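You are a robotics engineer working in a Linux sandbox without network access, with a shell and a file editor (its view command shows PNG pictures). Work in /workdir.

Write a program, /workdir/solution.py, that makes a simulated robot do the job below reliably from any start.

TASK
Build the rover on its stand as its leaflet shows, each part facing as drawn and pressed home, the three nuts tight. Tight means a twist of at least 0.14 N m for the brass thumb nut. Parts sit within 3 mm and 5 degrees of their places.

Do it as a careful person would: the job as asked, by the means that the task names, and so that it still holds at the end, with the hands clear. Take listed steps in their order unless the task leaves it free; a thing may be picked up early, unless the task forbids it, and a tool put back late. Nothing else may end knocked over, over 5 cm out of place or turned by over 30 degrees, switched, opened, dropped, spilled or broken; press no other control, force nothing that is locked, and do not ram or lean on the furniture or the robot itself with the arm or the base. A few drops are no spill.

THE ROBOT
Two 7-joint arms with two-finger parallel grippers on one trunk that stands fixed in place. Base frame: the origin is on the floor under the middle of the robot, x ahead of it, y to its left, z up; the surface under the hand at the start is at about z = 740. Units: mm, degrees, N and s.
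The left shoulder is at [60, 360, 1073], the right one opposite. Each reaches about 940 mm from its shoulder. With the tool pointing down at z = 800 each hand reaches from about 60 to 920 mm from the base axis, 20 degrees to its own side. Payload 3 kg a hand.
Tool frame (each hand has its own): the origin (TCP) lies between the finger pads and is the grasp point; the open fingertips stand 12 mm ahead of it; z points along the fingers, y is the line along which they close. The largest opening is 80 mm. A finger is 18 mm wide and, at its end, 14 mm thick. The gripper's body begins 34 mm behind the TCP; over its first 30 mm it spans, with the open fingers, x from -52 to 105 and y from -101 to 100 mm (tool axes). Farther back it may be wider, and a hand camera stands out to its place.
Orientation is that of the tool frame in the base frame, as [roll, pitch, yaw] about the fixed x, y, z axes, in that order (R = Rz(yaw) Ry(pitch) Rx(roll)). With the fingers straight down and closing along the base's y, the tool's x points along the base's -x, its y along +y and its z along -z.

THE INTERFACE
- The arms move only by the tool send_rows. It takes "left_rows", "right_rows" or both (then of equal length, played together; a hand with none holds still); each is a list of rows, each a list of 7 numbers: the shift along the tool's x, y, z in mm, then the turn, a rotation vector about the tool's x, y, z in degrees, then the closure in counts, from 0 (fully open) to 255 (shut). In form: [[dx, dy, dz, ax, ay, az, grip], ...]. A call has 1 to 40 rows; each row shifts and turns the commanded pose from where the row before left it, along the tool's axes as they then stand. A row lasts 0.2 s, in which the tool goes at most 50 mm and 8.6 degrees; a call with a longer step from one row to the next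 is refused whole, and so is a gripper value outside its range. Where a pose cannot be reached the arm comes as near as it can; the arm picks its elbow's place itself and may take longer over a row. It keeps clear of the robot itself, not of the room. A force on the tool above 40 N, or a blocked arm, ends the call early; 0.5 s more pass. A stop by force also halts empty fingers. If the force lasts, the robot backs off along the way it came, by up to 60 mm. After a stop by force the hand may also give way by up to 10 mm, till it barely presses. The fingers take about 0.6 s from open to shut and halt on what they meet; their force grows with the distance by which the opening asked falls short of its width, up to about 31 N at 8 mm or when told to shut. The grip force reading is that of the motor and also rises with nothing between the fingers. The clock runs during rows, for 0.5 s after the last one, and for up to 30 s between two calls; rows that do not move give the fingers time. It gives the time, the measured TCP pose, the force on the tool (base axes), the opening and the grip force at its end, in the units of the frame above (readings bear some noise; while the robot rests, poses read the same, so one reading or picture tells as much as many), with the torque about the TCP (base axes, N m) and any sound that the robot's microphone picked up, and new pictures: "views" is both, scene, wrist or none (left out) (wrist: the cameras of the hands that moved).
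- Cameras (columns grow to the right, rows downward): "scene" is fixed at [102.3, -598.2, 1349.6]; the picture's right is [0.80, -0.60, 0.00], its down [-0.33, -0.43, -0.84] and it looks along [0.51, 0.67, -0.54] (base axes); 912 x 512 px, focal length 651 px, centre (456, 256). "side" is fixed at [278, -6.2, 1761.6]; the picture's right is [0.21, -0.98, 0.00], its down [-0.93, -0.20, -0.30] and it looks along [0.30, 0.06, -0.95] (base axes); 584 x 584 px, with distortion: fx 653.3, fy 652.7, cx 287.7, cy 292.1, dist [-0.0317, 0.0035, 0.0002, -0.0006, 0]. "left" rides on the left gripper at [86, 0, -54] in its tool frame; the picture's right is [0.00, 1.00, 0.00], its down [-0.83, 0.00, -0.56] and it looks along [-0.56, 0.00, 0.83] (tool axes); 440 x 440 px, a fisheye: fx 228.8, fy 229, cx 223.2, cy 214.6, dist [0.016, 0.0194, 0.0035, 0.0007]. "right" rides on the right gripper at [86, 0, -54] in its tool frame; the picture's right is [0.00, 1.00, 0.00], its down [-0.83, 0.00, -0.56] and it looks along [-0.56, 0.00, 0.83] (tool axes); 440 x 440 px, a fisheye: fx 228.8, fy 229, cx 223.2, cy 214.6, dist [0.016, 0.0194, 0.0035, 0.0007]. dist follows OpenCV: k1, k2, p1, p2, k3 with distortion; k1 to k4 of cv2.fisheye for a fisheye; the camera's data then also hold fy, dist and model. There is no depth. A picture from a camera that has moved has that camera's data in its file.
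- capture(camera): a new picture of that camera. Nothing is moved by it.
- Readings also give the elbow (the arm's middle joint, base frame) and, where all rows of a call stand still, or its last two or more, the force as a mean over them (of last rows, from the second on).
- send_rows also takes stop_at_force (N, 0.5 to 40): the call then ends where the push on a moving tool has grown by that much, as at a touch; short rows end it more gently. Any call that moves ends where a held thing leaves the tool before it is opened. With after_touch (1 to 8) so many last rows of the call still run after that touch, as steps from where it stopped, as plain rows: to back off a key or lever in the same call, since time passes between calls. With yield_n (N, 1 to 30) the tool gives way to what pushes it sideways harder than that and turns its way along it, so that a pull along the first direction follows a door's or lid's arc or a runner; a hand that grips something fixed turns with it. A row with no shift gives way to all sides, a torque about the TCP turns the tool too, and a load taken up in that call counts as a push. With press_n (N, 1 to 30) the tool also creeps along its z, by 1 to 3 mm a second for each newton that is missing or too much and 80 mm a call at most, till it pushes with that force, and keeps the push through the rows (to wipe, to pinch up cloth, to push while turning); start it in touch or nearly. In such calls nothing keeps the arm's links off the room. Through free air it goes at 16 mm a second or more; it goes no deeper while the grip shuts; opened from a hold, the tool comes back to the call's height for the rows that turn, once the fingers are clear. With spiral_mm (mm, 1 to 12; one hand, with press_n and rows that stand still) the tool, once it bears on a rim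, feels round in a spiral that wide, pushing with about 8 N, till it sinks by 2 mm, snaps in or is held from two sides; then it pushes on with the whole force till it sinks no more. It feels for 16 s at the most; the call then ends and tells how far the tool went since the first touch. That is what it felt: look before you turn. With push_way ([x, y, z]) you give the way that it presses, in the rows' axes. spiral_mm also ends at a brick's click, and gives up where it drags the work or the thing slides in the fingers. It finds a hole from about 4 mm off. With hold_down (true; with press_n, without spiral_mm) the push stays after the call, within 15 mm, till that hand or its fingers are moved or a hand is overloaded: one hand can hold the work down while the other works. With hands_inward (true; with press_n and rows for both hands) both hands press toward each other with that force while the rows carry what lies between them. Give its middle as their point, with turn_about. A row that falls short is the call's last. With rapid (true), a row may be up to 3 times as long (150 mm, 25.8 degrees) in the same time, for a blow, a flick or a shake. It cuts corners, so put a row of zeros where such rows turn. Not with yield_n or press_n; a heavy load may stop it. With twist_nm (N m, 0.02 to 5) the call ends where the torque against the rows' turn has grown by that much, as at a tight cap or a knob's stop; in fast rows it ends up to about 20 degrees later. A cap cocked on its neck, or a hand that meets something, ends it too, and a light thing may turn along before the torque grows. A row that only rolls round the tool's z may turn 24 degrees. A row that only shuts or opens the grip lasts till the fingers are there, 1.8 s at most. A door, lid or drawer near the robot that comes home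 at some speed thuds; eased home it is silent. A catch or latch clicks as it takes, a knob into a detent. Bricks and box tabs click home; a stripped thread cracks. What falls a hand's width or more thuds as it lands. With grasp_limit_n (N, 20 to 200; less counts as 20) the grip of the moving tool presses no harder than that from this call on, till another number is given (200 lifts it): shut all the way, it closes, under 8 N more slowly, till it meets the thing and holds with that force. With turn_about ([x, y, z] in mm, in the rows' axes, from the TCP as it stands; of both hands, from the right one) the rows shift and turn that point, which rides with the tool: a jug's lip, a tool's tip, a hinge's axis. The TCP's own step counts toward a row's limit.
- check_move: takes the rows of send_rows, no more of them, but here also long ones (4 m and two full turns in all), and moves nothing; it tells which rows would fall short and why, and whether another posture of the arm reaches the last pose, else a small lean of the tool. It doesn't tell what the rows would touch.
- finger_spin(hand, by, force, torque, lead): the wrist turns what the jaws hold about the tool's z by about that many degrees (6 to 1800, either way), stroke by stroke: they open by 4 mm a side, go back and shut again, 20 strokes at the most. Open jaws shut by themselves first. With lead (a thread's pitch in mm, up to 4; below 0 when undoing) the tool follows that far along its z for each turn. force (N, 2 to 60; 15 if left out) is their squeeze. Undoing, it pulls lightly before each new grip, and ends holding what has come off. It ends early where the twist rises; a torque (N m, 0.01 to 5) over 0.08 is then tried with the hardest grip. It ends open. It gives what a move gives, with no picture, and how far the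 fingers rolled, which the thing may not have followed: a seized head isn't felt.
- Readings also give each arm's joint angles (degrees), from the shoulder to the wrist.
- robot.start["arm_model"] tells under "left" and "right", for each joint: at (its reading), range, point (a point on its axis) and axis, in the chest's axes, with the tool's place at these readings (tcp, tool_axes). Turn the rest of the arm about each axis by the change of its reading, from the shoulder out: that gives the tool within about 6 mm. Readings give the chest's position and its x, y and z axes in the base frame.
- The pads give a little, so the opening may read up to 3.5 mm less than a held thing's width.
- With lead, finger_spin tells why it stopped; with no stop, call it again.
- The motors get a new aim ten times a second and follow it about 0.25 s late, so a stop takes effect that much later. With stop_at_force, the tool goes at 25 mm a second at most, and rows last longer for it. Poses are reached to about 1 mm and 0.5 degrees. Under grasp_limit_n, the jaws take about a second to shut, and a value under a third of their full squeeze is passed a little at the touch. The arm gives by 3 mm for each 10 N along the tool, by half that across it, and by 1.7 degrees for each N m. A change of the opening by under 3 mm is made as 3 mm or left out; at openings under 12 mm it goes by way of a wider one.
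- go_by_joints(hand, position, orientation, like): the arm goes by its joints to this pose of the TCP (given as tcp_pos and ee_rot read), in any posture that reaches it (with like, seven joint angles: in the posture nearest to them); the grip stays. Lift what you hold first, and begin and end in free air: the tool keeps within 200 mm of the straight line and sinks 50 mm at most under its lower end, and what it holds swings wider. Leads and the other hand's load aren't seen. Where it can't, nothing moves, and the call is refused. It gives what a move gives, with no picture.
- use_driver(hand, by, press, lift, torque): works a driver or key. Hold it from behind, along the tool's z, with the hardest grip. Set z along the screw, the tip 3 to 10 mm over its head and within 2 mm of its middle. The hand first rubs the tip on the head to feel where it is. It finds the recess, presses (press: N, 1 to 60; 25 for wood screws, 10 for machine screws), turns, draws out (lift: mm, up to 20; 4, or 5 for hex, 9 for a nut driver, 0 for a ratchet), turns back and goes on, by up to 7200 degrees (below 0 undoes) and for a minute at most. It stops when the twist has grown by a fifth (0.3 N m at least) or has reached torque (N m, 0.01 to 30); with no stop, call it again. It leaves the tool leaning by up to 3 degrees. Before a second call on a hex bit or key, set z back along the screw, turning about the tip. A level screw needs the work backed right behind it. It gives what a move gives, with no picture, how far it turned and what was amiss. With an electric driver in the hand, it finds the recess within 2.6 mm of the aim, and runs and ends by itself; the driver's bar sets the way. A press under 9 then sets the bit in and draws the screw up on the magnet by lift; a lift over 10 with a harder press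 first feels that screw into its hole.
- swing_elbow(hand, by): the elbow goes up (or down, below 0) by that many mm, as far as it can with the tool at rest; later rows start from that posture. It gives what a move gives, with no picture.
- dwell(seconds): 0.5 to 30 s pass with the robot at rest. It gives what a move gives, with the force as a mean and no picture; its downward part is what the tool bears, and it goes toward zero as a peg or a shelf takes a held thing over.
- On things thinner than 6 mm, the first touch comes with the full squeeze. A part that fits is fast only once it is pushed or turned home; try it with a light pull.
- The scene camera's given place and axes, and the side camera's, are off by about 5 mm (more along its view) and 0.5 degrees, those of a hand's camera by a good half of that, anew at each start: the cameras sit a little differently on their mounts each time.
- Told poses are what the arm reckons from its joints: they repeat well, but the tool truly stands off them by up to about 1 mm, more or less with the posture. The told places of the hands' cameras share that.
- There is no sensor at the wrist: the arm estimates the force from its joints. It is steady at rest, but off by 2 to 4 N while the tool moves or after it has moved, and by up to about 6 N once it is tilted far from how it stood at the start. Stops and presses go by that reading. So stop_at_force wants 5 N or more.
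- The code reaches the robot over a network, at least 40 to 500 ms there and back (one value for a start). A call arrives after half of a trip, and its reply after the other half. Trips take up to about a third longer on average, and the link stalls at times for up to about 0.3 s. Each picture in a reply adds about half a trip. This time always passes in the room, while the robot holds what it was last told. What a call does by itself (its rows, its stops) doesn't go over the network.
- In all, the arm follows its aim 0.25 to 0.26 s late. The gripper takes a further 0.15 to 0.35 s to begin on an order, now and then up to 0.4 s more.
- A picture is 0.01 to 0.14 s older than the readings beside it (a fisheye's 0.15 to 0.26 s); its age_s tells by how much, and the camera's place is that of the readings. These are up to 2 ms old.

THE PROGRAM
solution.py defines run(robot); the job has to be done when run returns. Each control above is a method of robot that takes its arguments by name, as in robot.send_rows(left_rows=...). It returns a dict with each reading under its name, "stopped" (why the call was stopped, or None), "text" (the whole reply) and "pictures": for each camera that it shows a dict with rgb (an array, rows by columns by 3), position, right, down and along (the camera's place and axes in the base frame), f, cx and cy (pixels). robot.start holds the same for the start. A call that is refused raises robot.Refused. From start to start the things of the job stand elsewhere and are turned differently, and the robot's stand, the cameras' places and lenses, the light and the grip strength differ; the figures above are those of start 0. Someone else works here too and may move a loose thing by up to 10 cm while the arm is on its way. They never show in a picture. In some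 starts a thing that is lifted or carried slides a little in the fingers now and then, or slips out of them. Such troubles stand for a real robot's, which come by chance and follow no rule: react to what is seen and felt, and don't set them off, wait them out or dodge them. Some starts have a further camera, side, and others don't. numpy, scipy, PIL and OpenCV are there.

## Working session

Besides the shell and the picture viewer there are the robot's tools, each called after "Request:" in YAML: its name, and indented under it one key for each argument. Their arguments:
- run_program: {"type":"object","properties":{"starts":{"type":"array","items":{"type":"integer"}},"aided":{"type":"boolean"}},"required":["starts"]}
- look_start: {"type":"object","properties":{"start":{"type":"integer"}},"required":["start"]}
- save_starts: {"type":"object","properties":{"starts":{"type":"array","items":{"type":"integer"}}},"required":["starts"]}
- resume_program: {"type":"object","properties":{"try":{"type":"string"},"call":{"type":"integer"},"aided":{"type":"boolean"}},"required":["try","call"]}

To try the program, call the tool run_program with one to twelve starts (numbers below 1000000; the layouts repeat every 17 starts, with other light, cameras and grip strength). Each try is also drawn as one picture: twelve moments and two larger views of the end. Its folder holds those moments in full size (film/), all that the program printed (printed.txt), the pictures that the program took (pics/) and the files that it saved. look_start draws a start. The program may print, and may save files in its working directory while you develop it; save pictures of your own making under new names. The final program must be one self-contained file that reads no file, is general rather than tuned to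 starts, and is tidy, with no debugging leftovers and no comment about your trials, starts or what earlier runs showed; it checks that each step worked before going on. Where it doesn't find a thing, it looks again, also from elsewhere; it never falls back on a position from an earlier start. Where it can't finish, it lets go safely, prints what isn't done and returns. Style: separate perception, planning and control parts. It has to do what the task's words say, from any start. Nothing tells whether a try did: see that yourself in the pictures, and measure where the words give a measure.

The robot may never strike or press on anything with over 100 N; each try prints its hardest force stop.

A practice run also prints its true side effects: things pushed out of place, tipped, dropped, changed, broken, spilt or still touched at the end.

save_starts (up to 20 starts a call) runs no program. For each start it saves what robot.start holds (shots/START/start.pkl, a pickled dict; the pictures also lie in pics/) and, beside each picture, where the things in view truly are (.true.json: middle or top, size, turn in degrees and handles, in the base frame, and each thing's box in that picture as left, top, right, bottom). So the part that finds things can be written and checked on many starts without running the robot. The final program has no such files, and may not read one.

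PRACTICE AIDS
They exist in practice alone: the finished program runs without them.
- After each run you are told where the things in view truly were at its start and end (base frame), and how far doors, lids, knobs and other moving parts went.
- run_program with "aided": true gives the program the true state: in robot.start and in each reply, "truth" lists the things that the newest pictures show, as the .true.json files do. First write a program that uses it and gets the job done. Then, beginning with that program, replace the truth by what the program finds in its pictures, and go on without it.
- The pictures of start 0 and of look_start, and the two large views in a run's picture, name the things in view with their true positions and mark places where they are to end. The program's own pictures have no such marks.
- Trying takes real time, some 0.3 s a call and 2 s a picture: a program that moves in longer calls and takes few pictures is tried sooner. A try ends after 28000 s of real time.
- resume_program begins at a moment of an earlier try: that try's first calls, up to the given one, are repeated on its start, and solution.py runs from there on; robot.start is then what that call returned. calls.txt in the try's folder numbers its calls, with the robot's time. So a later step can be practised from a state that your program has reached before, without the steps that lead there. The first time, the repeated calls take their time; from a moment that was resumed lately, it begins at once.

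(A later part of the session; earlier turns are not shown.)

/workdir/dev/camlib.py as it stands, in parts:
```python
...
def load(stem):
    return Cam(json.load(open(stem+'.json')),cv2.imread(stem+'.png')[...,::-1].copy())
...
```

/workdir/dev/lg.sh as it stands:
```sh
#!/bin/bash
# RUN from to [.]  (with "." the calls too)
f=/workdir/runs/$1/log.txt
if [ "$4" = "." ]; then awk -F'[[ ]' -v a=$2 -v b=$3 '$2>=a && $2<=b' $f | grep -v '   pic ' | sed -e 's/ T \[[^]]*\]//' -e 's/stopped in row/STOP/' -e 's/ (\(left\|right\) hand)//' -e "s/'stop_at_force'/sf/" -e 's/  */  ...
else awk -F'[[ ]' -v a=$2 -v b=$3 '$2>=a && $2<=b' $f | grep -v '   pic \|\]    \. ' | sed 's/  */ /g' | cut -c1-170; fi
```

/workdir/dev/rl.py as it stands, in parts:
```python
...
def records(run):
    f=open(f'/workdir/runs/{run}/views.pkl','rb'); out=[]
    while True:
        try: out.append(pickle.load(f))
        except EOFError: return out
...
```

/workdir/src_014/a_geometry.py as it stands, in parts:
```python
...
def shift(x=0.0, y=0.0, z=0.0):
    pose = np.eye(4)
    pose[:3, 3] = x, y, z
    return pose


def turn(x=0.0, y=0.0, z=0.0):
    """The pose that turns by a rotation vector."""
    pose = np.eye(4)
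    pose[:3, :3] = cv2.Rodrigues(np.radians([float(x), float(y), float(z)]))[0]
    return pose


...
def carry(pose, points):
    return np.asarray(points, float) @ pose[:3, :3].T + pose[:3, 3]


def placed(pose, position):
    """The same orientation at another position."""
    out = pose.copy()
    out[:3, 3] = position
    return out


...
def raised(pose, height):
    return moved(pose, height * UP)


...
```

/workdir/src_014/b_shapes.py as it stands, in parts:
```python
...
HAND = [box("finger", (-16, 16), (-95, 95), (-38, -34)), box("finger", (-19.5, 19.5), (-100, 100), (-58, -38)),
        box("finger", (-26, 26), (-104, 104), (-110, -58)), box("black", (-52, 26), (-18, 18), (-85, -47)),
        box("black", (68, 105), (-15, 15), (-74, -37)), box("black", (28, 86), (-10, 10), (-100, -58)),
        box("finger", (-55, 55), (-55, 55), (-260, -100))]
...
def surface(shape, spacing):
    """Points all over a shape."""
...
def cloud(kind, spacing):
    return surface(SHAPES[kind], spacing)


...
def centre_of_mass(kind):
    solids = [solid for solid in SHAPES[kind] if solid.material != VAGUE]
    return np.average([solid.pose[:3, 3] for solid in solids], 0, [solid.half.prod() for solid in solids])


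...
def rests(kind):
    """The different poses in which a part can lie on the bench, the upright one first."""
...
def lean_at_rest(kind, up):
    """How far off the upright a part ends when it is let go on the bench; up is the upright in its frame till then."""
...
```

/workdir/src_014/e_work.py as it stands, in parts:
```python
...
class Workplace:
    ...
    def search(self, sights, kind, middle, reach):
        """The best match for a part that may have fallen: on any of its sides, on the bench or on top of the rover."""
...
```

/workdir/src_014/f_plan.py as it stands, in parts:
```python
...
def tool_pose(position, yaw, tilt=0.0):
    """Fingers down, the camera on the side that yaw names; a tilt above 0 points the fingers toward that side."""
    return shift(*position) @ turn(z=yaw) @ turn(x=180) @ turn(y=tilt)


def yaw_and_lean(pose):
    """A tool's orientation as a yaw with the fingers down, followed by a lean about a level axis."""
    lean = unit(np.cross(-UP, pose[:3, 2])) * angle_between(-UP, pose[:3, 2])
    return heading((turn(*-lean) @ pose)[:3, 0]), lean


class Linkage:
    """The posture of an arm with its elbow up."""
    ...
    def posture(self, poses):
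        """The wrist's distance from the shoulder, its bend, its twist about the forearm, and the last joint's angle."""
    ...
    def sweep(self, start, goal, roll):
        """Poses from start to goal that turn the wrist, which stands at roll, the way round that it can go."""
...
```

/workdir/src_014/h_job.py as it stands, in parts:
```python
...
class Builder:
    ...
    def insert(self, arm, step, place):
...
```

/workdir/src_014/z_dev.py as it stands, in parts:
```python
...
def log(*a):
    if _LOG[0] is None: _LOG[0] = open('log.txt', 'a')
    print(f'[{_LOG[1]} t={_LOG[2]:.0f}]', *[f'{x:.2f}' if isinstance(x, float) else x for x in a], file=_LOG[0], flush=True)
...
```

```bash
cd /workdir; for s in 147 148 151 153; do echo "== $s"; python3 - $s <<'E'
import re,sys
out=[];last=None
for l in open(f'runs/015_start{sys.argv[1]}/log.txt'):
    if '] stroke' in l: print(' '.join(out)); out=['\n'+l.split('] ')[1].strip()+':']; last=None
    m=re.search(r'free test (\w+)',l)
    if m: out.append('!' if m[1]=='FALSE' else '.')
    m=re.search(r'twist test (\d)',l)
    if m: out.append('T'+m[1])
    m=re.search(r'thread (-?[\d.]+)',l)
    if m: th=m[1]
    m=re.search(r'SPIN (\S+) (.*)',l)
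    if m: out.append(f'S{m[1]}')
    m=re.search(r'TRUE (\d+) \[\((-?[\d.]+), ([\d.]+)\)',l)
    if m:
        y=float(m[2]); d=None if last is None else round((last-y+20)%360-20); last=y
        out.append(f'[{th if m[1]!="0" else ""}|{d}]')
    elif 'TRUE' in l: out.append('?')
print(' '.join(out))
E
done; grep SPIN runs/015_start147/log.txt | head -7 | cut -c1-500
```

```text
== 147


stroke 3.29 right 0 10 240: . [7.17|None] ! [6.33|240] ! [5.50|238] ! [4.67|240] ! [3.83|241] ! [3.00|240] . [2.17|240] . [1.33|240] . [0.50|206] ! [-0.33|1] T1 [-0.65|1] T2 [-0.96|0] T3 [-1.27|0] S0.12 [|-1] S0.14 [|0] S0.16 [|1] S0.18 [|0] S0.20 [|1] S0.25 [|0]

stroke 3.29 right 0 20 250: . [7.13|None] ! [6.26|250] . [5.40|250] . [4.53|249] ! [3.66|249] ! [2.79|249] . [1.92|250] . [1.06|249] . [0.19|128] ! [-0.68|1] T0 [-1.55|1] T1 [-1.86|0] T2 [-2.17|1] T3 [-2.49|0] S0.12 [|-1] S0.14 [|0] S0.16 [|1] S0.18 [|1] S0.20 [|0] S0.25 [|0]

stroke 3.28 left 0 220 250: ! [7.13|None] . [6.26|249] ! [5.40|251] . [4.53|250] ! [3.66|250] . [2.79|250] ! [1.92|249] ! [1.06|250] ! [0.19|128] ! [-0.68|1] T1 [-0.99|1] T2 [-1.31|0] T3 [-1.62|0] S0.12 [|0] S0.14 [|0] S0.16 [|1] S0.18 [|0] S0.20 [|0] S0.25 [|0]
== 148


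stroke 7.65 right -18 250 80: . [7.72|None] . [7.44|80] . [7.17|80] . [6.89|80] . [6.61|80] . [6.33|80] ! [6.06|80] . [5.78|80] . [5.50|80] ! [5.22|80] . [4.94|81] . [4.67|80] ! [4.39|79] ! [4.11|80] . [3.83|80] ! [3.56|81] ! [3.28|80] . [3.00|80] . [2.72|80] ! [2.44|80] ! [2.17|80] ! [1.89|80] ! [1.61|80] . [1.33|81] ! [1.06|68] ! [0.78|80] . [0.50|54] ! [0.22|1] ! [-0.06|0] T1 [-0.33|1] T2 [-0.61|1] T3 [-0.89|1]

stroke 3.29 right 0 20 250: ! [7.13|None] . [6.26|249] . [5.40|249] ! [4.53|250] . [3.66|250] ! [2.79|250] ! [1.92|250] ! [1.06|250] ! [0.19|127] ! [-0.68|1] T1 [-0.99|1] T2 [-1.31|0] T3 [-1.62|1] S0.12 [|-1] S0.14 [|-1] S0.16 [|0] S0.18 [|0] S0.20 [|0] S0.25 [|0]

stroke 3.30 right 0 10 240: . [7.17|None] . [6.33|241] ! [5.50|240] ! [4.67|239] . [3.83|241] . [3.00|239] . [2.17|240] ! [1.33|239] . [0.50|207] ! [-0.33|1] T1 [-0.65|0] T2 [-0.96|1] T3 [-1.27|1] S0.12 [|-1] S0.14 [|0] S0.16 [|0] S0.18 [|0] S0.20 [|1] S0.25 [|0]
== 151


stroke 3.29 right 0 10 240: . [7.17|None] . [6.33|240] . [5.50|240] ! [4.67|240] ! [3.83|240] ! [3.00|240] . [2.17|241] ! [1.33|239] . [0.50|204] ! [-0.33|2] T1 [-0.65|0] T2 [-0.96|1] T3 [-1.27|0] S0.12 [|-1] S0.14 [|0] S0.16 [|0] S0.18 [|0] S0.20 [|0] S0.25 [|1]

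stroke 3.29 left 0 220 240: ! [7.17|None] ! [6.33|239] . [5.50|240] . [4.67|240] . [3.83|240] . [3.00|240] ! [2.17|240] . [1.33|239] . [0.50|206] ! [-0.33|0] T1 [-0.65|1] T2 [-0.96|0] T3 [-1.27|0] S0.12 [|-1] S0.14 [|0] S0.16 [|1] S0.18 [|0] S0.20 [|0] S0.25 [|0]

stroke 3.27 left 0 220 250: . [7.13|None] . [6.26|249] . [5.40|249] . [4.53|250] . [3.66|250] . [2.79|250] . [1.92|249] . [1.06|250] ! [0.19|128] ! [-0.68|2] T1 [-0.99|0] T2 [-1.31|0] T3 [-1.62|1] S0.12 [|-2] S0.14 [|0] S0.16 [|1] S0.18 [|0] S0.20 [|0] S0.25 [|0]
== 153


stroke 3.28 left 0 230 250: . [7.13|None] ! [6.26|250] . [5.40|250] . [4.53|250] . [3.66|249] . [2.79|250] ! [1.92|250] . [1.06|250] ! [0.19|124] ! [-0.68|2] T1 [-0.99|0] T2 [-1.31|1] T3 [-1.62|0] S0.12 [|-1] S0.14 [|0] S0.16 [|0] S0.18 [|0] S0.20 [|0] S0.25 [|0]

stroke 3.28 left 0 230 250: . [7.13|None] ! [6.26|250] . [5.40|249] ! [4.53|250] . [3.66|250] . [2.79|249] . [1.92|250] . [1.06|250] . [0.19|127] ! [-0.68|1] T1 [-0.99|1] T2 [-1.31|0] T3 [-1.62|1] S0.12 [|-1] S0.14 [|0] S0.16 [|0] S0.18 [|0] S0.20 [|1] S0.25 [|0]

stroke 3.30 left 0 220 240: ! [7.17|None] . [6.33|240] ! [5.50|240] . [4.67|240] . [3.83|240] ! [3.00|241] . [2.17|240] . [1.33|240] . [0.50|202] . [-0.33|2] T1 [-0.65|0] T2 [-0.96|0] T3 [-1.27|1] S0.12 [|-1] S0.14 [|0] S0.16 [|0] S0.18 [|0] S0.20 [|0] S0.25 [|0]
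[305 t=423]   SPIN 0.12 the twist at the wrist rose to the torque asked for | ['fingers rolled: 2.0', 'strokes: 2', 'stopped: the twist at the wrist rose to the torque asked for']
[308 t=436]   SPIN 0.14 the twist at the wrist rose to the torque asked for | ['fingers rolled: 2.0', 'strokes: 2', 'stopped: the twist at the wrist rose to the torque asked for']
[311 t=450]   SPIN 0.16 the twist at the wrist rose to the torque asked for | ['fingers rolled: 13.0', 'strokes: 2', 'stopped: the twist at the wrist rose to the torque asked for']
[314 t=464]   SPIN 0.18 the twist at the wrist rose to the torque asked for | ['fingers rolled: 2.0', 'strokes: 2', 'stopped: the twist at the wrist rose to the torque asked for']
[317 t=478]   SPIN 0.20 None | ['fingers rolled: 120.0', 'strokes: 2']
[320 t=492]   SPIN 0.25 None | ['fingers rolled: 120.0', 'strokes: 2']
[487 t=742]   SPIN 0.12 the twist at the wrist rose to the torque asked for | ['fingers rolled: 2.0', 'strokes: 2', 'stopped: the twist at the wrist rose to the torque asked for']
```

```bash
cd /workdir && dev/lg.sh 015_start151 60 135 | grep -v "stock\|search" ; dev/lg.sh 015_start151 80 92 . 200
```

```text
[66 t=113] felt rear sleeve -0.30
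[70 t=118] seat rear sleeve 0.62 [-0.2 -1.1 -1.7] rover [ 0. -0.1 0. -0. 0. -0.2]
[70 t=118] DONE rear sleeve True
[70 t=118] ===== left sleeve
[73 t=126] take sleeve [722.9 166.6 740. ] left cost 0.2 tilt 0 rough False width 14.2 pick 0.0 open 30 place 0.2 [611. 40. 0. -27.] [628. 45. 0. -57.]
[79 t=135] confirm sleeve 0.92 [ 0.3 0.5 -0. ]
[83 t=141] confirm sleeve 0.74 [ 0.4 -0.6 -0. ]
[89 t=148] SETBACK the part slipped out of the fingers
[111 t=189] discover sleeve 1.07 [502.4 7.7 747.1] up [1.0, 0.1, -0.0] yaw -81.66 fallen True
[111 t=189] take sleeve [516.2 9.8 747.1] left cost 10.9 tilt 72 rough True width 14.2 pick 4.0 open 30 place 1.1 [ 556. 51. 11. -143.] [645. 95. 20. 18.]
[115 t=199] confirm sleeve 0.88 [-0.5 -0.5 1.1]
[119 t=204] confirm sleeve 0.80 [0.5 0.3 0.2]
[80 t=137] . l n=3 [723.1 167.2 807.8] yaw=137 err=0.2/0.4 w=30.0 F [0.2 1. 1.6] q [ 12 45 5 92 -6 43 -23] 
[81 t=140] . l n=9 {sf: 7} [722.9 167.6 765.5] yaw=137 err=0.7/0.4 w=30.0 F [0.4 0.5 1.6] q [ 12 50 5 91 -7 40 -23] 
[82 t=141] . l n=1 [722.7 167.7 765.4] yaw=137 err=0.8/0.4 w=30.0 F [0.3 0.5 1.6] q [ 12 50 5 91 -7 40 -23] 
[83 t=141] confirm sleeve 0.74 [ 0.4 -0.6 -0. ]
[84 t=143] . l n=2 [722.7 167.7 765.4] yaw=137 err=0.8/0.4 w=13.5 F [0.4 0.6 1.7] q [ 12 50 5 91 -7 40 -23] 
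[85 t=144] . l n=1 [722.7 167.7 765.4] yaw=137 err=0.8/0.4 w=13.5 F [0.2 0.5 1.8] q [ 12 50 5 91 -7 40 -23] 
[87 t=145] . l n=3 [722.3 167.5 800.8] yaw=137 err=0.8/0.5 w=13.5 F [1.3 0.2 0.4] q [ 12 45 6 92 -6 42 -23] 
[88 t=147] . l n=3 [722.7 167.8 875.6] yaw=137 err=0.8/0.5 w=13.5 F [ 1.2 -0.7 1.3] q [ 11 38 6 94 -6 49 -23] 
[89 t=148] . l n=6 [657.2 -27. 875.3] yaw=90 err=1.8/0.3 w=0.0 F [ 2.1 -0.4 1. ] q [ 20 43 17 86 -15 53 -49] STOP 6: the held thing left the tool; the commanded pose is now the measured one heard: thu
[89 t=148] SETBACK the part slipped out of the fingers
[90 t=151] . l n=8 [685.3 -41.5 908.4] yaw=151 err=0.5/0.1 w=0.0 F [-1.1 1.8 0.5] q [28 48 7 69 -5 67 6] 
[91 t=152] . l n=1 [685.3 -41.5 908.2] yaw=151 err=0.4/0.1 w=0.0 F [-0.7 1.7 0.7] q [28 48 7 69 -5 67 6] 
[92 t=153] . l n=1 [685.3 -41.5 908.3] yaw=151 err=0.4/0.1 w=0.0 F [-0.7 1.6 0.7] q [28 48 7 69 -5 67 6] 
```

View /workdir/runs/015_start151/film.png

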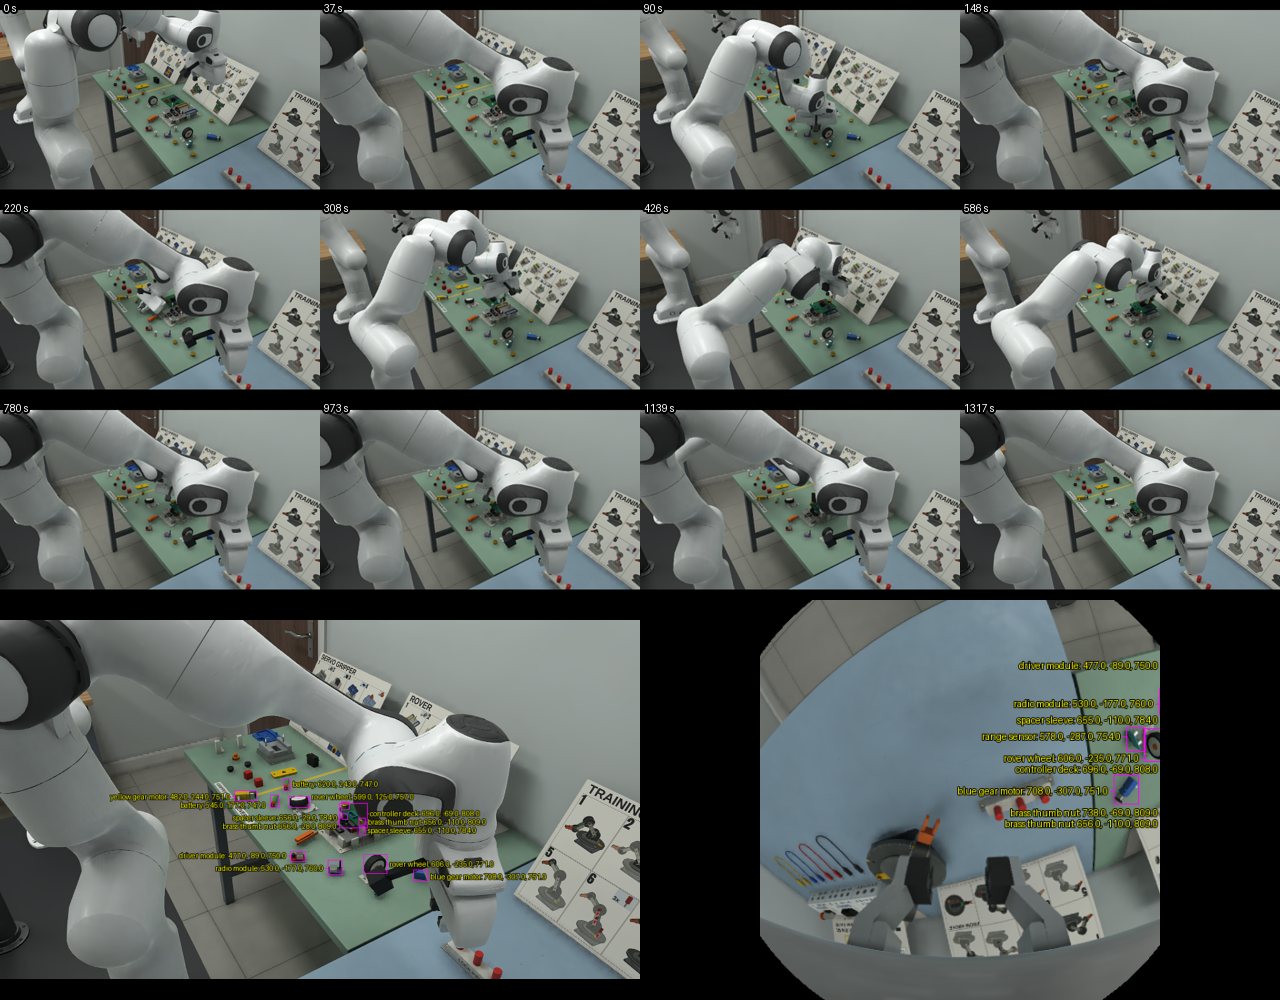

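```bash
cd /workdir && dev/lg.sh 015_start151 111 150 . 170 | grep -v search; grep -n "heard" runs/015_start151/log.txt | sed 's/ F .*heard/ heard/' | cut -c1-150
```

```text
[111 t=189] discover sleeve 1.07 [502.4 7.7 747.1] up [1.0, 0.1, -0.0] yaw -81.66 fallen True
[111 t=189] take sleeve [516.2 9.8 747.1] left cost 10.9 tilt 72 rough True width 14.2 pick 4.0 open 30 place 1.1 [ 556. 51. 11. -143.] [645. 95. 20. 18.]
[112 t=198] . l n=25 [511.5 7.7 818.3] yaw=9 err=0.5/0.4 w=30.0 F [ 0.1 -1.3 1.3] q [ 1 41 38 107 -19 57 -123] 
[113 t=198] . l n=1 [511.7 8. 818.3] yaw=9 err=0.5/0.2 w=30.0 F [ 0.4 -1.6 1.8] q [ 1 41 38 107 -19 57 -123] 
[114 t=199] . l n=1 [511.7 7.9 818.3] yaw=9 err=0.5/0.2 w=30.0 F [ 0.3 -1.5 1.6] q [ 1 41 38 107 -19 57 -123] 
[115 t=199] confirm sleeve 0.88 [-0.5 -0.5 1.1]
[116 t=201] . l n=3 [511.5 7.4 800.8] yaw=8 err=0.6/0.2 w=30.0 F [ 2. -0.7 2.5] q [ 1 44 37 106 -18 57 -125] 
[117 t=204] . l n=9 {sf: 7} [511.3 8.1 758.3] yaw=8 err=0.3/0.2 w=30.0 F [ 1. -0.3 1. ] q [ 3 49 35 105 -21 54 -124] 
[118 t=204] . l n=1 [511.3 8.1 758.5] yaw=8 err=0.4/0.2 w=30.0 F [ 0.9 -0.5 1. ] q [ 3 49 35 105 -21 54 -124] 
[119 t=204] confirm sleeve 0.80 [0.5 0.3 0.2]
[120 t=206] . l n=2 [511.3 8.1 758.4] yaw=8 err=0.3/0.2 w=12.9 F [ 0.9 -0.2 0.8] q [ 3 49 35 105 -21 54 -124] 
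[121 t=207] . l n=1 [511.3 8.1 758.4] yaw=8 err=0.3/0.2 w=12.9 F [ 0.7 -0.3 0.8] q [ 3 49 35 105 -21 54 -124] 
[123 t=209] . l n=3 [511. 7.9 792.9] yaw=8 err=0.6/0.3 w=12.9 F [ 2.1 -0.8 1.8] q [ 1 45 37 106 -19 56 -125] 
[124 t=210] . l n=1 [511. 7.5 813.6] yaw=8 err=0.5/0.2 w=12.9 F [1. 0.2 2.5] q [ 0 43 38 106 -18 58 -125] 
[125 t=215] . l n=22 [513.4 59.7 813.8] yaw=180 err=0.8/0.3 w=12.9 F [ 2. -1.9 4. ] q [19 52 8 82 16 96 22] 
[126 t=216] . l n=1 [513.9 59.2 798.1] yaw=180 err=0.8/0.2 w=12.9 F [ 0.3 -1.9 2.7] q [20 53 8 82 15 95 21] 
[127 t=219] . l n=10 {sf: 7} [514.2 59.3 767.2] yaw=180 err=5.4/0.3 w=12.9 F [ 0.7 -1.3 3. ] q [20 57 8 80 15 94 21] STOP 10: touch
[128 t=220] . l n=2 {sf: 7} [514. 59.6 767.2] yaw=-180 err=5.4/0.3 w=12.9 F [ 0.7 -0.4 4.3] q [20 57 8 80 15 93 21] STOP 2: touch
[129 t=222] . l n=2 [514.5 59.8 767.6] yaw=-180 err=0.7/0.5 w=80.1 F [ 0.5 -1.3 3. ] q [20 57 8 80 15 93 21] 
[130 t=224] . l n=7 [513.1 59.8 847.3] yaw=-180 err=0.9/0.5 w=80.1 F [ 1.2 -1.8 2.8] q [19 48 8 84 16 98 23] 
[131 t=227] . l n=9 [538.4 23.3 903.7] yaw=132 err=0.6/0.3 w=80.1 F [1.4 0.1 1.3] q [ 25 24 11 111 -8 56 -6] 
[132 t=228] . l n=1 [538.4 23.3 903.8] yaw=132 err=0.5/0.3 w=80.1 F [ 0.9 -0.2 1.6] q [ 25 24 11 111 -8 56 -6] 
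[133 t=229] . l n=1 [538.3 23.2 903.8] yaw=132 err=0.7/0.3 w=80.1 F [ 1. -0.3 1.6] q [ 25 24 11 111 -8 56 -6] 
[135 t=232] . l n=9 [483.1 16.2 904.1] yaw=62 err=0.4/0.4 w=80.1 F [2.4 0.2 0. ] q [ 21 16 20 126 -22 44 -60] 
[136 t=233] . l n=1 [482.6 16.1 904.3] yaw=62 err=0.5/0.4 w=80.1 F [2.2 0. 0.3] q [ 21 16 20 126 -22 45 -60] 
[137 t=234] . l n=1 [482.6 16.1 904.3] yaw=62 err=0.5/0.4 w=80.1 F [2.1 0. 0.4] q [ 21 16 20 126 -22 45 -60] 
[139 t=238] . l n=18 [551.3 78.5 904.7] yaw=-157 err=0.8/0.4 w=80.1 F [ 1.3 -0.8 0.6] q [ 23 19 5 118 8 49 45] 
[140 t=239] . l n=1 [551.1 78.6 904.5] yaw=-158 err=0.6/0.3 w=80.1 F [ 1.5 -0.9 0.9] q [ 23 19 5 118 8 49 45] 
[141 t=240] . l n=1 [551.1 78.6 904.5] yaw=-158 err=0.6/0.3 w=80.1 F [ 1.6 -1.1 0.6] q [ 23 19 5 118 8 49 45] 
[142 t=240] discover sleeve 1.10 [514.4 59.4 754.1] up [0.0, -0.0, 1.0] yaw 8.14 fallen False
[143 t=246] . l n=13 [ 428.8 599.6 1031.4] yaw=-155 err=1.9/0.3 w=80.1 F [ 2.6 -0.4 1.3] q [ -5 -18 -27 142 -10 54 -1] 
[144 t=247] . l n=1 [ 428.8 599.5 1031.3] yaw=-155 err=1.8/0.3 w=80.1 F [ 2.7 -0.5 1.3] q [ -5 -18 -27 142 -10 54 0] 
[145 t=248] . l n=2 [ 428.9 599.5 1031.3] yaw=-155 err=1.8/0.3 w=80.1 F [ 2.6 -0.7 1.4] q [ -5 -18 -27 142 -10 54 0] 
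[146 t=249] . l n=2 [ 430.5 599.7 1030.3] yaw=-155 err=0.7/0.4 w=80.1 F [ 2.3 0.9 -0.1] q [ -5 -17 -27 142 -10 54 0] 
[147 t=250] . l n=0 {'joints': 1} [ 430.3 599.7 1030.1] yaw=-155 err=0.0/0.0 w=80.1 F [2.8 0.3 1.6] q [-15 -16 -18 142 -6 54 -3] 
[147 t=250] take sleeve [514.4 59.4 740.1] right cost 0.2 tilt 0 rough False width 14.2 pick 0.0 open 30 place 0.2 [540. 30. 0. -25.] [598. 41. 0. -61.]
[148 t=254] . r n=16 [516.5 60.5 827.6] yaw=-112 err=2.8/0.2 w=30.3 F [-1.1 -0.1 0.6] q [ 27 34 16 111 -14 38 -16] 
[149 t=255] . r n=1 [517.1 59.5 828.1] yaw=-112 err=3.4/0.2 w=30.3 F [-1.3 -0.5 0.4] q [ 27 34 16 111 -14 37 -16] 
[150 t=256] . r n=2 [517.1 59.5 828.1] yaw=-112 err=3.4/0.2 w=30.3 F [-1.3 -0.5 0.3] q [ 27 34 16 111 -14 37 -16] 
95:[89 t=148]    . l n=6  [657.2 -27.  875.3] yaw=90 err=1.8/0.3 w=0.0 heard: thud
```

```bash
cd /workdir && cat dev/vw.py | head -50; grep "   pic " runs/015_start151/log.txt | sed -n '/^\[1[0-5][0-9] /p' | uniq; ls runs/015_start151/pics | sed -n 1,200p | grep -v json | tr '\n' ' ' | cut -c1-900; ls runs/015_start151/film
```

```text
"""python3 dev/vw.py RUN call[,call..] [full]: seen | drawn for kept views"""
import sys
sys.path.insert(0,'/workdir/dev')
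from lib import *
def records(run):
    f=open(f'/workdir/runs/{run}/views.pkl','rb'); out=[]
    while True:
        try: out.append(pickle.load(f))
        except EOFError: return out
_cams={}
def view_of(run,r):
    fs=sorted((f for f in glob.glob(f'/workdir/runs/{run}/pics/*.png') if '/000_' not in f),key=lambda f:int(f.split('/')[-1].split('_')[0]))
    d=readpic(fs[r['pic']-1])
    cam=_cams.setdefault((run,r['side']),None) or Camera(d); _cams[(run,r['side'])]=cam
    cam.mount=r['mount']; cam.bench=r['bench']
    v=View(cam,d,r['tool'],r['width'])
    scene=[([Solid(MATERIALS[m],p,h,ro) for m,p,h,ro in shape],pose) for shape,pose in r['scene']]
    return v,scene
if __name__=='__main__':
    tiles=[]
    args=sys.argv[1:]; margin=25
    if args[-1].startswith('m'): margin=int(args.pop()[1:])
    for run,calls in zip(args[::2],args[1::2]):
        R=records(run)
        for c in map(int,calls.split(',')):
            r=[r for r in R if r['call']==c][0]
            v,scene=view_of(run,r)
            sc=v.in_camera(list(scene)+[v.fingers]); win=window_around(v.lens,sc[:1],margin)
            cp=Comparison(v,Drawing(v.lens,sc,win,2),0); k=390/max(cp.seen.shape[:2])
            for im in (cp.seen,cp.drawn*(.4+.6*cp.weight[...,None])):
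                t=np.zeros((390,390,3),np.uint8); im=cv2.resize((im*140/v.bench[1]).clip(0,255).astype(np.uint8),None,fx=k,fy=k,interpolation=cv2.INTER_CUBIC)[:390,:390]
                t[:im.shape[0],:im.shape[1]]=im; cv2.putText(t,f"{run[4:]} {c} {r['label']}",(4,14),0,.45,(255,255,0),1); tiles.append(t)
    while len(tiles)%4: tiles.append(np.zeros((390,390,3),np.uint8))
    cv2.imwrite('/workdir/pics/m.png',np.vstack([np.hstack(tiles[i:i+4]) for i in range(0,len(tiles),4)])[...,::-1])
[111 t=189]     pic 27 discover
[115 t=199]     pic 28 confirm
[119 t=204]     pic 29 confirm
[122 t=207]     pic 30 taken
[142 t=240]     pic 33 discover
[153 t=258]     pic 34 confirm
[157 t=263]     pic 35 confirm
000_left.png 000_right.png 000_scene.png 000_side.png 006_left.png 010_left.png 013_left.png 017_left.png 021_left.png 024_left.png 028_left.png 034_right.png 037_right.png 041_right.png 045_right.png 048_right.png 052_right.png 057_right.png 062_right.png 065_right.png 073_right.png 086_right.png 097_left.png 102_left.png 105_left.png 113_left.png 117_left.png 121_left.png 125_left.png 129_left.png 134_left.png 139_left.png 143_left.png 146_left.png 160_left.png 165_left.png 169_left.png 181_right.png 186_right.png 189_right.png 195_right.png 207_right.png 212_right.png 216_right.png 219_right.png 226_right.png 238_right.png 245_left.png 250_left.png 253_left.png 259_left.png 271_left.png 278_right.png 282_right.png 285_right.png 292_right.png 306_right.png 318_right.png 329_right.png 339_right.png 350_right.png 359_right.png 367_right.png 376_right.png 384_right.png 395_right.png 403_r
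00_0s.png
01_37s.png
02_90s.png
03_148s.png
04_220s.png
05_308s.png
06_426s.png
07_586s.png
08_780s.png
09_973s.png
10_1139s.png
11_1317s.png
```

```bash
cd /workdir && python3 - <<'E'
import cv2,numpy as np
d='runs/015_start151/'
a=[cv2.imread(d+'pics/'+n) for n in ('169_left.png','181_right.png','160_left.png','165_left.png')]
import glob
fs=sorted((f for f in glob.glob(d+'pics/*.png') if '/000_' not in f),key=lambda f:int(f.split('/')[-1].split('_')[0]))
ims=[cv2.imread(fs[i-1]) for i in (30,31,33)]
f=cv2.imread(d+'film/04_220s.png'); print(f.shape)
h,w=f.shape[:2]; c=cv2.resize(f[int(h*.15):int(h*.75),int(w*.3):int(w*.72)],(1320,1060),interpolation=cv2.INTER_CUBIC)
cv2.imwrite('pics/m.png',np.vstack([np.hstack(ims),c[100:900]]))
E
```

```text
(400, 640, 3)
```

View /workdir/pics/m.png

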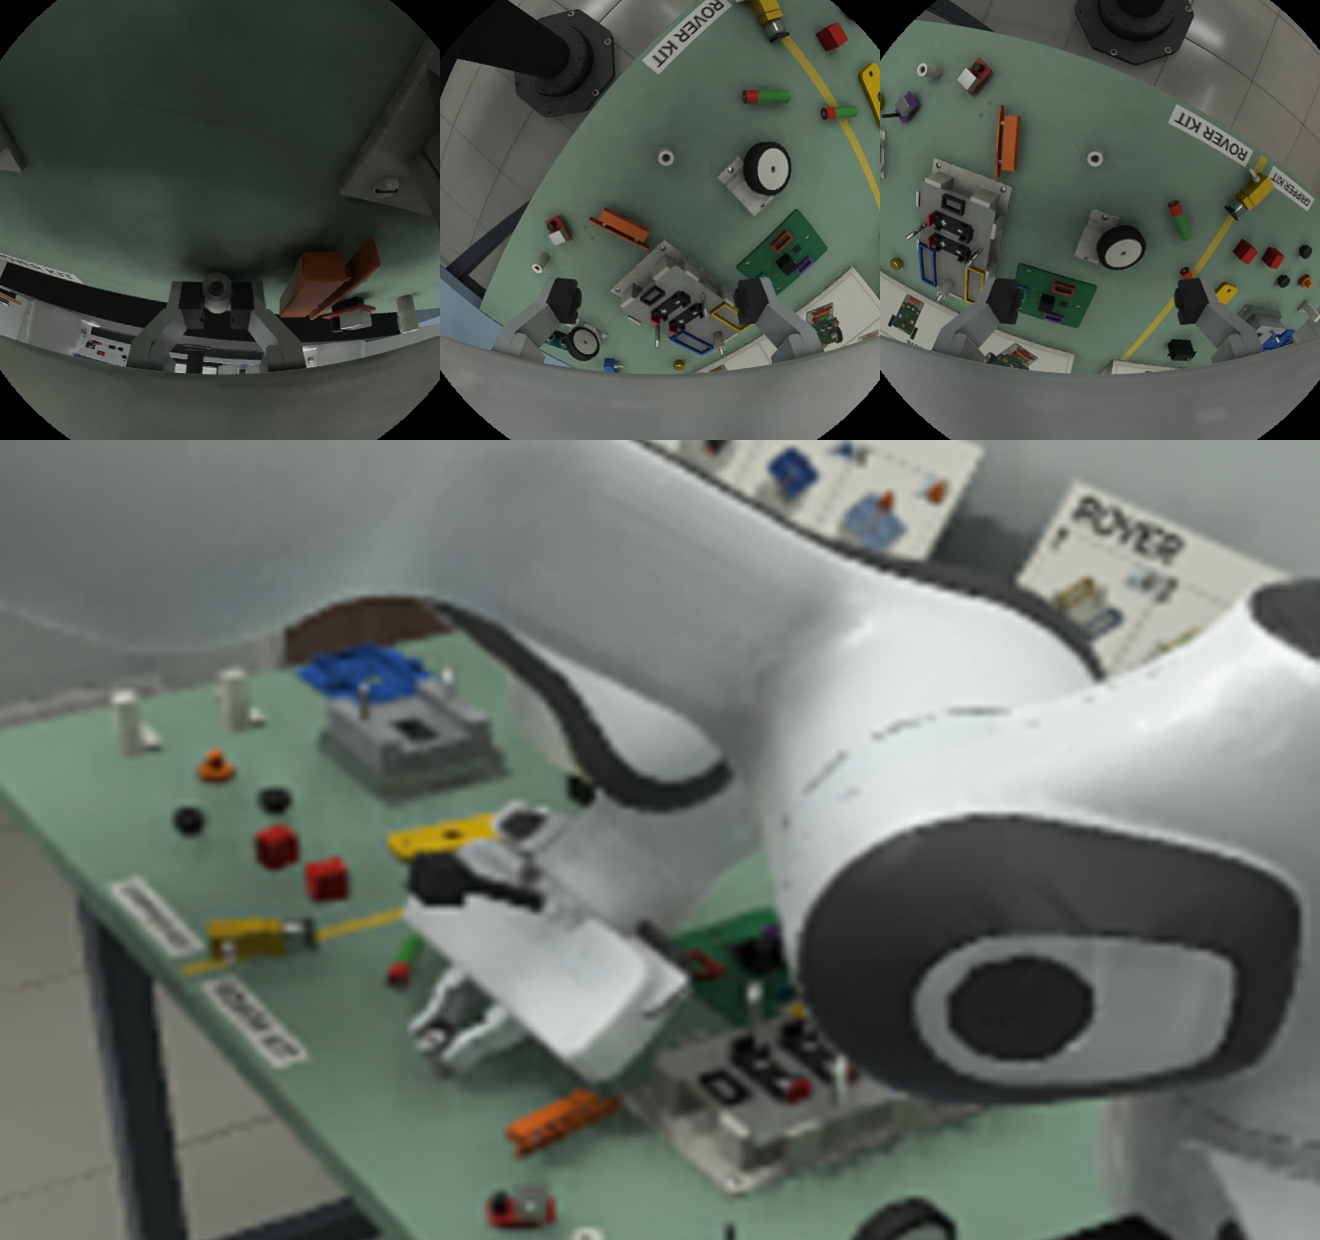

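```bash
cd /workdir && cat dev/rl.py | head -40; cat > dev/t_knock.py <<'E'
import sys; sys.path.insert(0,'/workdir/dev')
from vw import *
from scipy.spatial import cKDTree
R=records('015_start151'); r=[r for r in R if r['call']==122][0]
print('pick lean',yaw_and_lean(r['tool']))
start=pickle.load(open('shots/0/start.pkl','rb')); L=Linkage(start,'left')
for t in range(40,70,2): print(t,L.posture(tool_pose((514,59.6,767),180,t)).__repr__()[:0],np.round(L.posture(tool_pose((514,59.6,767),180,t))),end=' ')
wheel=cKDTree(carry(shift(606,95,771),cloud('wheel',1)))
print()
for t in (48,54,60):
  goal=tool_pose((514,59.6,767),180,t)
  for name,poses in (('sweep',L.sweep(placed(r['tool'],(511,7.5,813.6)),placed(goal,(513.4,59.7,813.8)),-125)),('down',[raised(goal,h) for h in range(46,-1,-2)])):
    best=[]
    for i,s in enumerate(HAND):
        pts=surface([s],3); best.append(min(wheel.query(carry(p,pts))[0].min() for p in poses))
    print(t,name,np.round(best,1))
E
python3 dev/t_knock.py
```

```text
"""offline access to the pictures of a full run"""
exec(open('/workdir/dev/lib.py').read())
def log(*a): pass
def keep(*a): pass
def records(run):
    f=open(f'/workdir/runs/{run}/views.pkl','rb'); out=[]
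    while True:
        try: out.append(pickle.load(f))
        except EOFError: return out
def told(d):
    T=shift(*d['position']); T[:3,:3]=Rotation.from_matrix(np.array([d['right'],d['down'],d['along']]).T).as_matrix(); return T
class Run:
    def __init__(s,name):
        s.name=name; s.start=int(name.split('start')[1]); s.dir=f'/workdir/runs/{name}'
        s.files=sorted((f for f in glob.glob(s.dir+'/pics/*.png') if '/000_' not in f),key=lambda f:int(f.split('/')[-1].split('_')[0]))
        s.R=records(name); s.cams={}; s.rel={}; s.text=open(s.dir+'/log.txt').read()
        for r in s.R:
            if r['side'] not in s.cams:
                d=readpic(s.files[r['pic']-1]); c=s.cams[r['side']]=Camera(d); c.mount=r['mount']; c.bench=r['bench']; s.rel[r['side']]=inverse(told(d))@r['tool']
        m=re.search(r'\[(\d+) t=\d+\] chassis \[([-\d. ]+)\] stand \[([-\d. ]+)\]',s.text); s.survey_end=int(m[1])
        s.chassis,s.stand=(nudge(np.array(m[k].split(),float)) for k in(2,3))
    def num(s,f): return int(f.split('/')[-1].split('_')[0])
    def view(s,f,width=80):
        d=readpic(f); side=f.split('_')[-1][:-4]
        if side not in s.cams: s.cams[side]=Camera(d); s.rel[side]=next(iter(s.rel.values()))
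        return View(s.cams[side],d,told(d)@s.rel[side],width)
    def survey(s): return [s.view(f) for f in s.files[:s.count()]]
    def count(s): return s.survey_end-len({int(m) for m in re.findall(r'\[(\d+) t=\d+\]    \. ',s.text) if int(m)<=s.survey_end})
    def rec(s,r):
        v=View(s.cams[r['side']],readpic(s.files[r['pic']-1]),r['tool'],r['width'])
        return v,[([Solid(MATERIALS[m],p,h,ro) for m,p,h,ro in shape],pose) for shape,pose in r['scene']]
    def line(s,call,word): return re.search(rf'\[{call} t=\d+\] +({word}.*)',s.text)[1]
RUNS=[os.path.basename(p) for p in sorted(glob.glob('/workdir/runs/01[0-9]_start*'))] if (os:=__import__('os')) else 0
pick lean (8.409337290642048, array([ 1.94, 20.33, -0.  ]))
40  [598.  76.  18.  17.] 42  [605.  78.  18.  17.] 44  [612.  81.  19.  17.] 46  [618.  84.  19.  17.] 48  [625.  86.  19.  17.] 50  [632.  89.  20.  17.] 52  [639.  92.  20.  17.] 54  [645.  95.  21.  18.] 56  [652.  97.  21.  18.] 58  [658. 100.  21.  18.] 60  [665. 103.  22.  18.] 62  [671. 106.  22.  19.] 64  [677. 108.  23.  19.] 66  [683. 111.  23.  19.] 68  [689. 114.  24.  20.] 
48 sweep [ 0.   0.2  3.2 16.8 13.  41.  41.9]
48 down [26.1 13.4  4.8  7.6 99.5 61.1  1.4]
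54 sweep [ 0.1  0.1  0.1 12.6 10.9 39.  32. ]
54 down [24.3  8.7  0.2  7.6 91.8 53.7  0.3]
60 sweep [ 0.1  0.1  0.1  9.2  8.8 37.3 21.8]
60 down [23.3  5.2  0.2  7.6 83.8 45.9  0.1]
```

```bash
cd /workdir
python3 - <<'E'
import glob,re
n=0
for f in sorted(glob.glob('runs/01[0-5]_start*/log.txt')):
    L=open(f).read().splitlines(); n+=1
    step=None; drop=-99
    for i,l in enumerate(L):
        c=int(l[1:].split()[0]) if l.startswith('[') else 0
        if '=====' in l: step=l.split('===== ')[1]
        if 'DROP' in l: drop=c
        if 'SETBACK' in l and ('slipped' in l or 'sits badly' in l or 'slid too' in l) and c-drop>6:
            prev=[x for x in L[:i] if '   . ' in x][-1]; z=re.search(r'\[ *([-\d.]+) +([-\d.]+) +([-\d.]+) *\] yaw',prev)
            nxt=[x for x in L[i:] if 'discover' in x and 'pic' not in x][:1]
            print(f.split('/')[1],step,l.split('SETBACK ')[1][9:20],z.groups() if z else '', (nxt[0].split('discover')[1][:75]+nxt[0][-13:]) if nxt else '')
print(n)
E
```

```text
010_start0 yellow motor slipped out ('642.7', '250.2', '829.3') 
010_start0 yellow motor slipped out ('538.8', '271.7', '797.') 
010_start7 bumper sits badly  ('655.', '-69.6', '809.4') 
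010_start7 bumper sits badly  ('653.1', '-68.5', '810.4') 
010_start7 bumper has slid to ('648.2', '-70.7', '808.4') 
011_start104 driver module has slid to ('807.7', '18.2', '837.8') 
011_start107 blue motor slipped out ('824.2', '-338.2', '796.6') 
011_start108 front battery slipped out ('525.4', '77.3', '792.6') 
011_start108 deck slipped out ('739.', '204.2', '843.8') 
011_start111 rear nut has slid to ('832.8', '27.4', '841.2') 
012_start127 bumper slipped out ('612.9', '29.4', '830.1') 
012_start127 bumper slipped out ('653.', '191.5', '838.7') 
012_start131 yellow motor slipped out ('607.3', '-78.8', '789.7') 
013_start133 yellow motor slipped out ('544.7', '-38.6', '872.3')  yellow motor 1.02 [526.3 -42.1 750.9] up [0.0, 0.0, 1.0] yaw -60.15 fallen fallen False
013_start133 driver module slipped out ('508.8', '-70.8', '834.1')  driver 0.96 [510.7 -67.2 750.7] up [0.0, 0.0, 1.0] yaw 65.32 fallen False fallen False
014_start143 right nut slipped out ('757.9', '-147.3', '841.4')  nut 0.96 [ 728.  -272.9  750.9] up [0.8, 0.08, 0.6] yaw -12.64 fallen True4 fallen True
014_start145 yellow motor slipped out ('768.1', '166.1', '834.8')  yellow motor 1.01 [818.3 165.7 750.9] up [-0.0, -0.0, 1.0] yaw 149.71 fall fallen False
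014_start149 right sleeve sits badly  ('656.3', '-9.6', '852.8')  sleeve 1.08 [771.  159.9 754.1] up [0.0, -0.0, 1.0] yaw 7.84 fallen False fallen False
014_start150 rear nut sits badly  ('738.7', '-70.9', '842.7')  nut 1.19 [511.6  61.  749. ] up [-0.0, -0.0, 1.0] yaw 2.56 fallen False fallen False
015_start151 left sleeve slipped out ('657.2', '-27.', '875.3')  sleeve 1.07 [502.4   7.7 747.1] up [1.0, 0.1, -0.0] yaw -81.66 fallen True6 fallen True
49
```

```bash
cd /workdir && cat dev/t_right.py; cat dev/t_plan.py; cat > dev/t_s1.py <<'E'
import sys; sys.path.insert(0,'/workdir/dev')
from vw import *
start=pickle.load(open('shots/0/start.pkl','rb')); L=Linkage(start,'right')
for pos,yaw,target in (((504.8,-89.5,760.2),-60,(514,63,61,-28)),):
    for t in range(30,70,6): print(t,np.round(L.posture(tool_pose(pos,yaw,t))))
for kind in ('sensor','radio','driver','bumper','yellow motor','nut','sleeve','deck'):
    out=[]
    for ax,s in ((1,1),(1,-1),(0,1),(0,-1)):
        a=0
        while a<90 and lean_at_rest(kind,tuple(turn(*np.eye(3)[ax]*s*(a+1))[2,:3].round(2)))<8: a+=1
        out.append(a)
    print(kind,centre_of_mass(kind).round(1),'tipping +y,-y,+x,-x',out,[r[2,:3].round(2).tolist() for r in rests(kind)])
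E
python3 dev/t_s1.py
```

```text
exec(open('/workdir/dev/t_plan.py').read().split('for st in [int')[0])
print([(k,len(grasps(k,Planner.SKEWS)),sorted({round(heading(g.pose[:3,1])) for g in grasps(k,Planner.SKEWS) if g.tilt==0})) for k in ('bumper','yellow motor','driver','sensor','battery')])
rng=np.random.default_rng(int(sys.argv[1]))
def settle3(kind,pose):
    R=placed(pose,(0,0,0))
    for it in range(400):
        o=[turn(z=y)@turn(x=1.5)@turn(z=-y)@R for y in range(0,360,20)]; b=min(o,key=lambda p:poise(kind,p))
        if poise(kind,b)>poise(kind,R)-1e-3: break
        R=b
    c=carry(pose,centre_of_mass(kind)); R=moved(R,c-carry(R,centre_of_mass(kind))); return grounded(kind,R)
for kind in sys.argv[2:] or PINCHES:
    t=time.time(); print(kind,len(grasps_all_round(kind)),f'{time.time()-t:.1f}s')
    for rest in rests(kind)[1:]:
        st=int(rng.choice([0,1,3,5,6,10,11,15,16])); C,T,B,fixed=world(st); T=[x for x in T if rng.random()<.6]
        R0=Relief(B,fixed+T)
        while True:
            p=shift(C[0,3]+rng.uniform(-200,100),C[1,3]+rng.uniform(-280,280))@turn(z=rng.uniform(0,360))@rest
            if R0.room(carry(p,cloud(kind,4))+5*UP,1)>=4: break
        out=f'  up {rest[2,:3].round(1)} at {p[:2,3].round()}:'; t=time.time()
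        for n in range(6):
            picks=Planner(LK,Relief(B,fixed+T+[(kind,p)])).picks(kind,p)
            tr=Planner(LK,R0).righting(kind,picks)
            if tr.cost==math.inf: out+=f' NONE({len(picks)})'; break
            p=settle3(kind,tr.place.part)
            out+=f' [{tr.cost:.0f} w{tr.grasp.width:.0f} {angle_between(tr.pick.tool[:3,2],-UP):.0f}/{angle_between(tr.place.tool[:3,2],-UP):.0f} {leaning(kind,tr.place.part):.0f}>{leaning(kind,p):.0f}]'
            if not has_fallen(kind,p): break
        print(out,f'{(time.time()-t)/(n+1):.1f}s')
exec(open('/workdir/dev/lib.py').read())
start=pickle.load(open('/workdir/shots/2/start.pkl','rb')); LK={s:Linkage(start,s) for s in('left','right')}
def ways_of(step,C):
    seat=C@step.seat
    if step.kind=='nut': return [spun(np.eye(4),seat[:3,3],a) for a in(-25,-50)]
    if step.kind=='wheel': return [shift(*-C[:3,:3]@step.way*20)]
    return []
class FB:
    REACH,STEP=520,2
    def __init__(s,C):
        s.middle=np.round(C[:2,3]); g=grid(s.middle,520,740,2)-C[:3,3]; s.leaflets=np.clip(2.3*(g[...,0]-150),0,320).astype(np.float32)*((abs(g[...,1])<200)|(g[...,1]>290)); s.clutter=(25*((g[...,0]<-252)|(g[...,1]>350))).astype(np.float32)
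def world(st):
    C,T=truth(st); B=FB(C); T.append(('bumper',shift(C[0,3]-225,C[1,3]-300,740)@turn(z=st*50)))
    fixed=[('chassis',C),('stand',C)]+[('cradle',p) for k,p in T if k=='wheel']
    if st in R8:
        V,C,S=cal8(st); B=Bench([Sight(v) for v in V if not v.label.startswith('close') and v.label!='cal3'],C[:3,3])
        for k,p in fixed+T: B.account_for(k,p)
    return C,T,B,fixed
for st in [int(a) for a in sys.argv[1:]]:
    C,T,B,fixed=world(st); print('start',st,C[:2,3])
    for step in STEPS:
        t=time.time(); seat=C@step.seat; best=None
        for i,(k,p) in enumerate(T):
            if k==step.kind:
                P=Planner(LK,Relief(B,fixed+T[:i]+T[i+1:])); tr=P.transfer(k,p,seat,ways_of(step,C),best[0].cost if best else math.inf)
                if best is None or tr.cost<best[0].cost: best=tr,i,P
        tr,i,P=best; k,p=T.pop(i); msg=''
        if tr.cost>3 and k!='wheel':
            leg=P.relay(k,p,seat,ways_of(step,C),tr.cost-2)
            if leg.cost<math.inf: msg=f'RELAY {leg.cost:.1f} pick {leg.pick.cost:.1f} tilt {leg.grasp.tilt} rough {leg.grasp.rough} open {leg.pick.opening-leg.grasp.width:.0f}'
        if k=='nut':
            s=P.stroke(seat[:3,3])
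            if s.cost>1.6: msg+=f' stroke {s.cost:.1f} {s.side} tilt {s.grasp.tilt} {s.start} arc {s.arc}'
        fixed.append((k,seat))
        if tr.cost==math.inf: print('  ',step.name,'INF',p[:2,3].round(),msg,f'[{time.time()-t:.1f}s]')
        elif tr.cost>3.5 or msg or time.time()-t>3: print('  ',step.name,f'{tr.cost:.1f} {tr.side} g={tr.grasp.cost:.1f} tilt={tr.grasp.tilt} pick={tr.pick.cost:.1f} place={tr.place.cost:.1f} open={tr.pick.opening-tr.grasp.width:.0f}',np.round(LK[tr.side].posture(tr.place.tool)),msg,f'[{time.time()-t:.1f}s]')
30 [478.  39.  51. -40.]
36 [486.  45.  55. -36.]
42 [495.  51.  57. -33.]
48 [504.  57.  59. -30.]
54 [514.  63.  61. -28.]
60 [524.  69.  62. -26.]
66 [535.  75.  63. -25.]
sensor [ 1.1 -0.  15.6] tipping +y,-y,+x,-x [18, 16, 56, 56] [[0.0, 0.0, 1.0], [-1.0, 0.0, 0.0], [1.0, 0.0, 0.0], [0.18, 0.0, -0.98], [0.0, 0.58, 0.82], [0.0, -0.58, 0.82], [0.08, 1.0, 0.0], [0.08, -1.0, 0.0]]
radio [-0.3  0.  10.7] tipping +y,-y,+x,-x [46, 45, 25, 25] [[0.0, 0.0, 1.0], [0.0, 0.97, -0.25], [-0.0, -0.97, -0.25], [0.0, 0.78, 0.62], [0.0, -0.78, 0.62], [0.0, 1.0, 0.0], [0.0, -1.0, 0.0], [0.7, 0.0, -0.71], [0.85, 0.0, -0.53], [0.78, 0.0, 0.62], [-0.78, 0.0, 0.62], [-1.0, 0.0, -0.1], [-0.82, 0.51, -0.26], [-0.82, -0.51, -0.26]]
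driver [-0.6  0.  10.7] tipping +y,-y,+x,-x [47, 44, 25, 25] [[0.0, 0.0, 1.0], [-0.0, 0.0, -1.0], [-0.0, -0.98, -0.18], [0.0, 0.98, -0.18], [0.0, 0.78, 0.62], [0.0, -0.78, 0.62], [-0.37, -0.68, -0.63], [-0.37, 0.68, -0.63], [0.9, 0.0, -0.43], [0.78, 0.0, 0.62], [-0.78, 0.0, 0.62], [-0.98, 0.0, -0.2], [-0.93, -0.15, -0.35], [-0.93, 0.15, -0.35]]
bumper [-2.  0. 11.] tipping +y,-y,+x,-x [32, 15, 78, 78] [[0.0, 0.0, 1.0], [-0.0, 0.0, -1.0], [-1.0, 0.0, 0.0], [0.69, 0.0, 0.72], [1.0, 0.0, 0.0]]
yellow motor [ 2.4  0.4 10.9] tipping +y,-y,+x,-x [69, 74, 42, 81] [[0.0, 0.0, 1.0], [0.0, 1.0, 0.0], [-0.0, 0.0, -1.0], [0.37, -0.93, 0.0], [0.32, -0.92, 0.23], [0.29, -0.87, -0.4], [-1.0, 0.0, 0.0], [-0.88, -0.47, 0.0], [-0.81, -0.55, 0.19], [1.0, 0.0, 0.0]]
nut [0. 0. 9.] tipping +y,-y,+x,-x [37, 37, 37, 37] [[0.0, 0.0, 1.0], [-0.0, 0.0, -1.0], [1.0, 0.0, 0.0], [0.8, 0.08, 0.6]]
sleeve [ 0.  0. 14.] tipping +y,-y,+x,-x [27, 27, 27, 27] [[0.0, 0.0, 1.0], [1.0, 0.1, 0.0]]
deck [-1.6  0.   3.6] tipping +y,-y,+x,-x [86, 86, 85, 85] [[0.0, 0.0, 1.0], [-0.0, 0.0, -1.0]]
```

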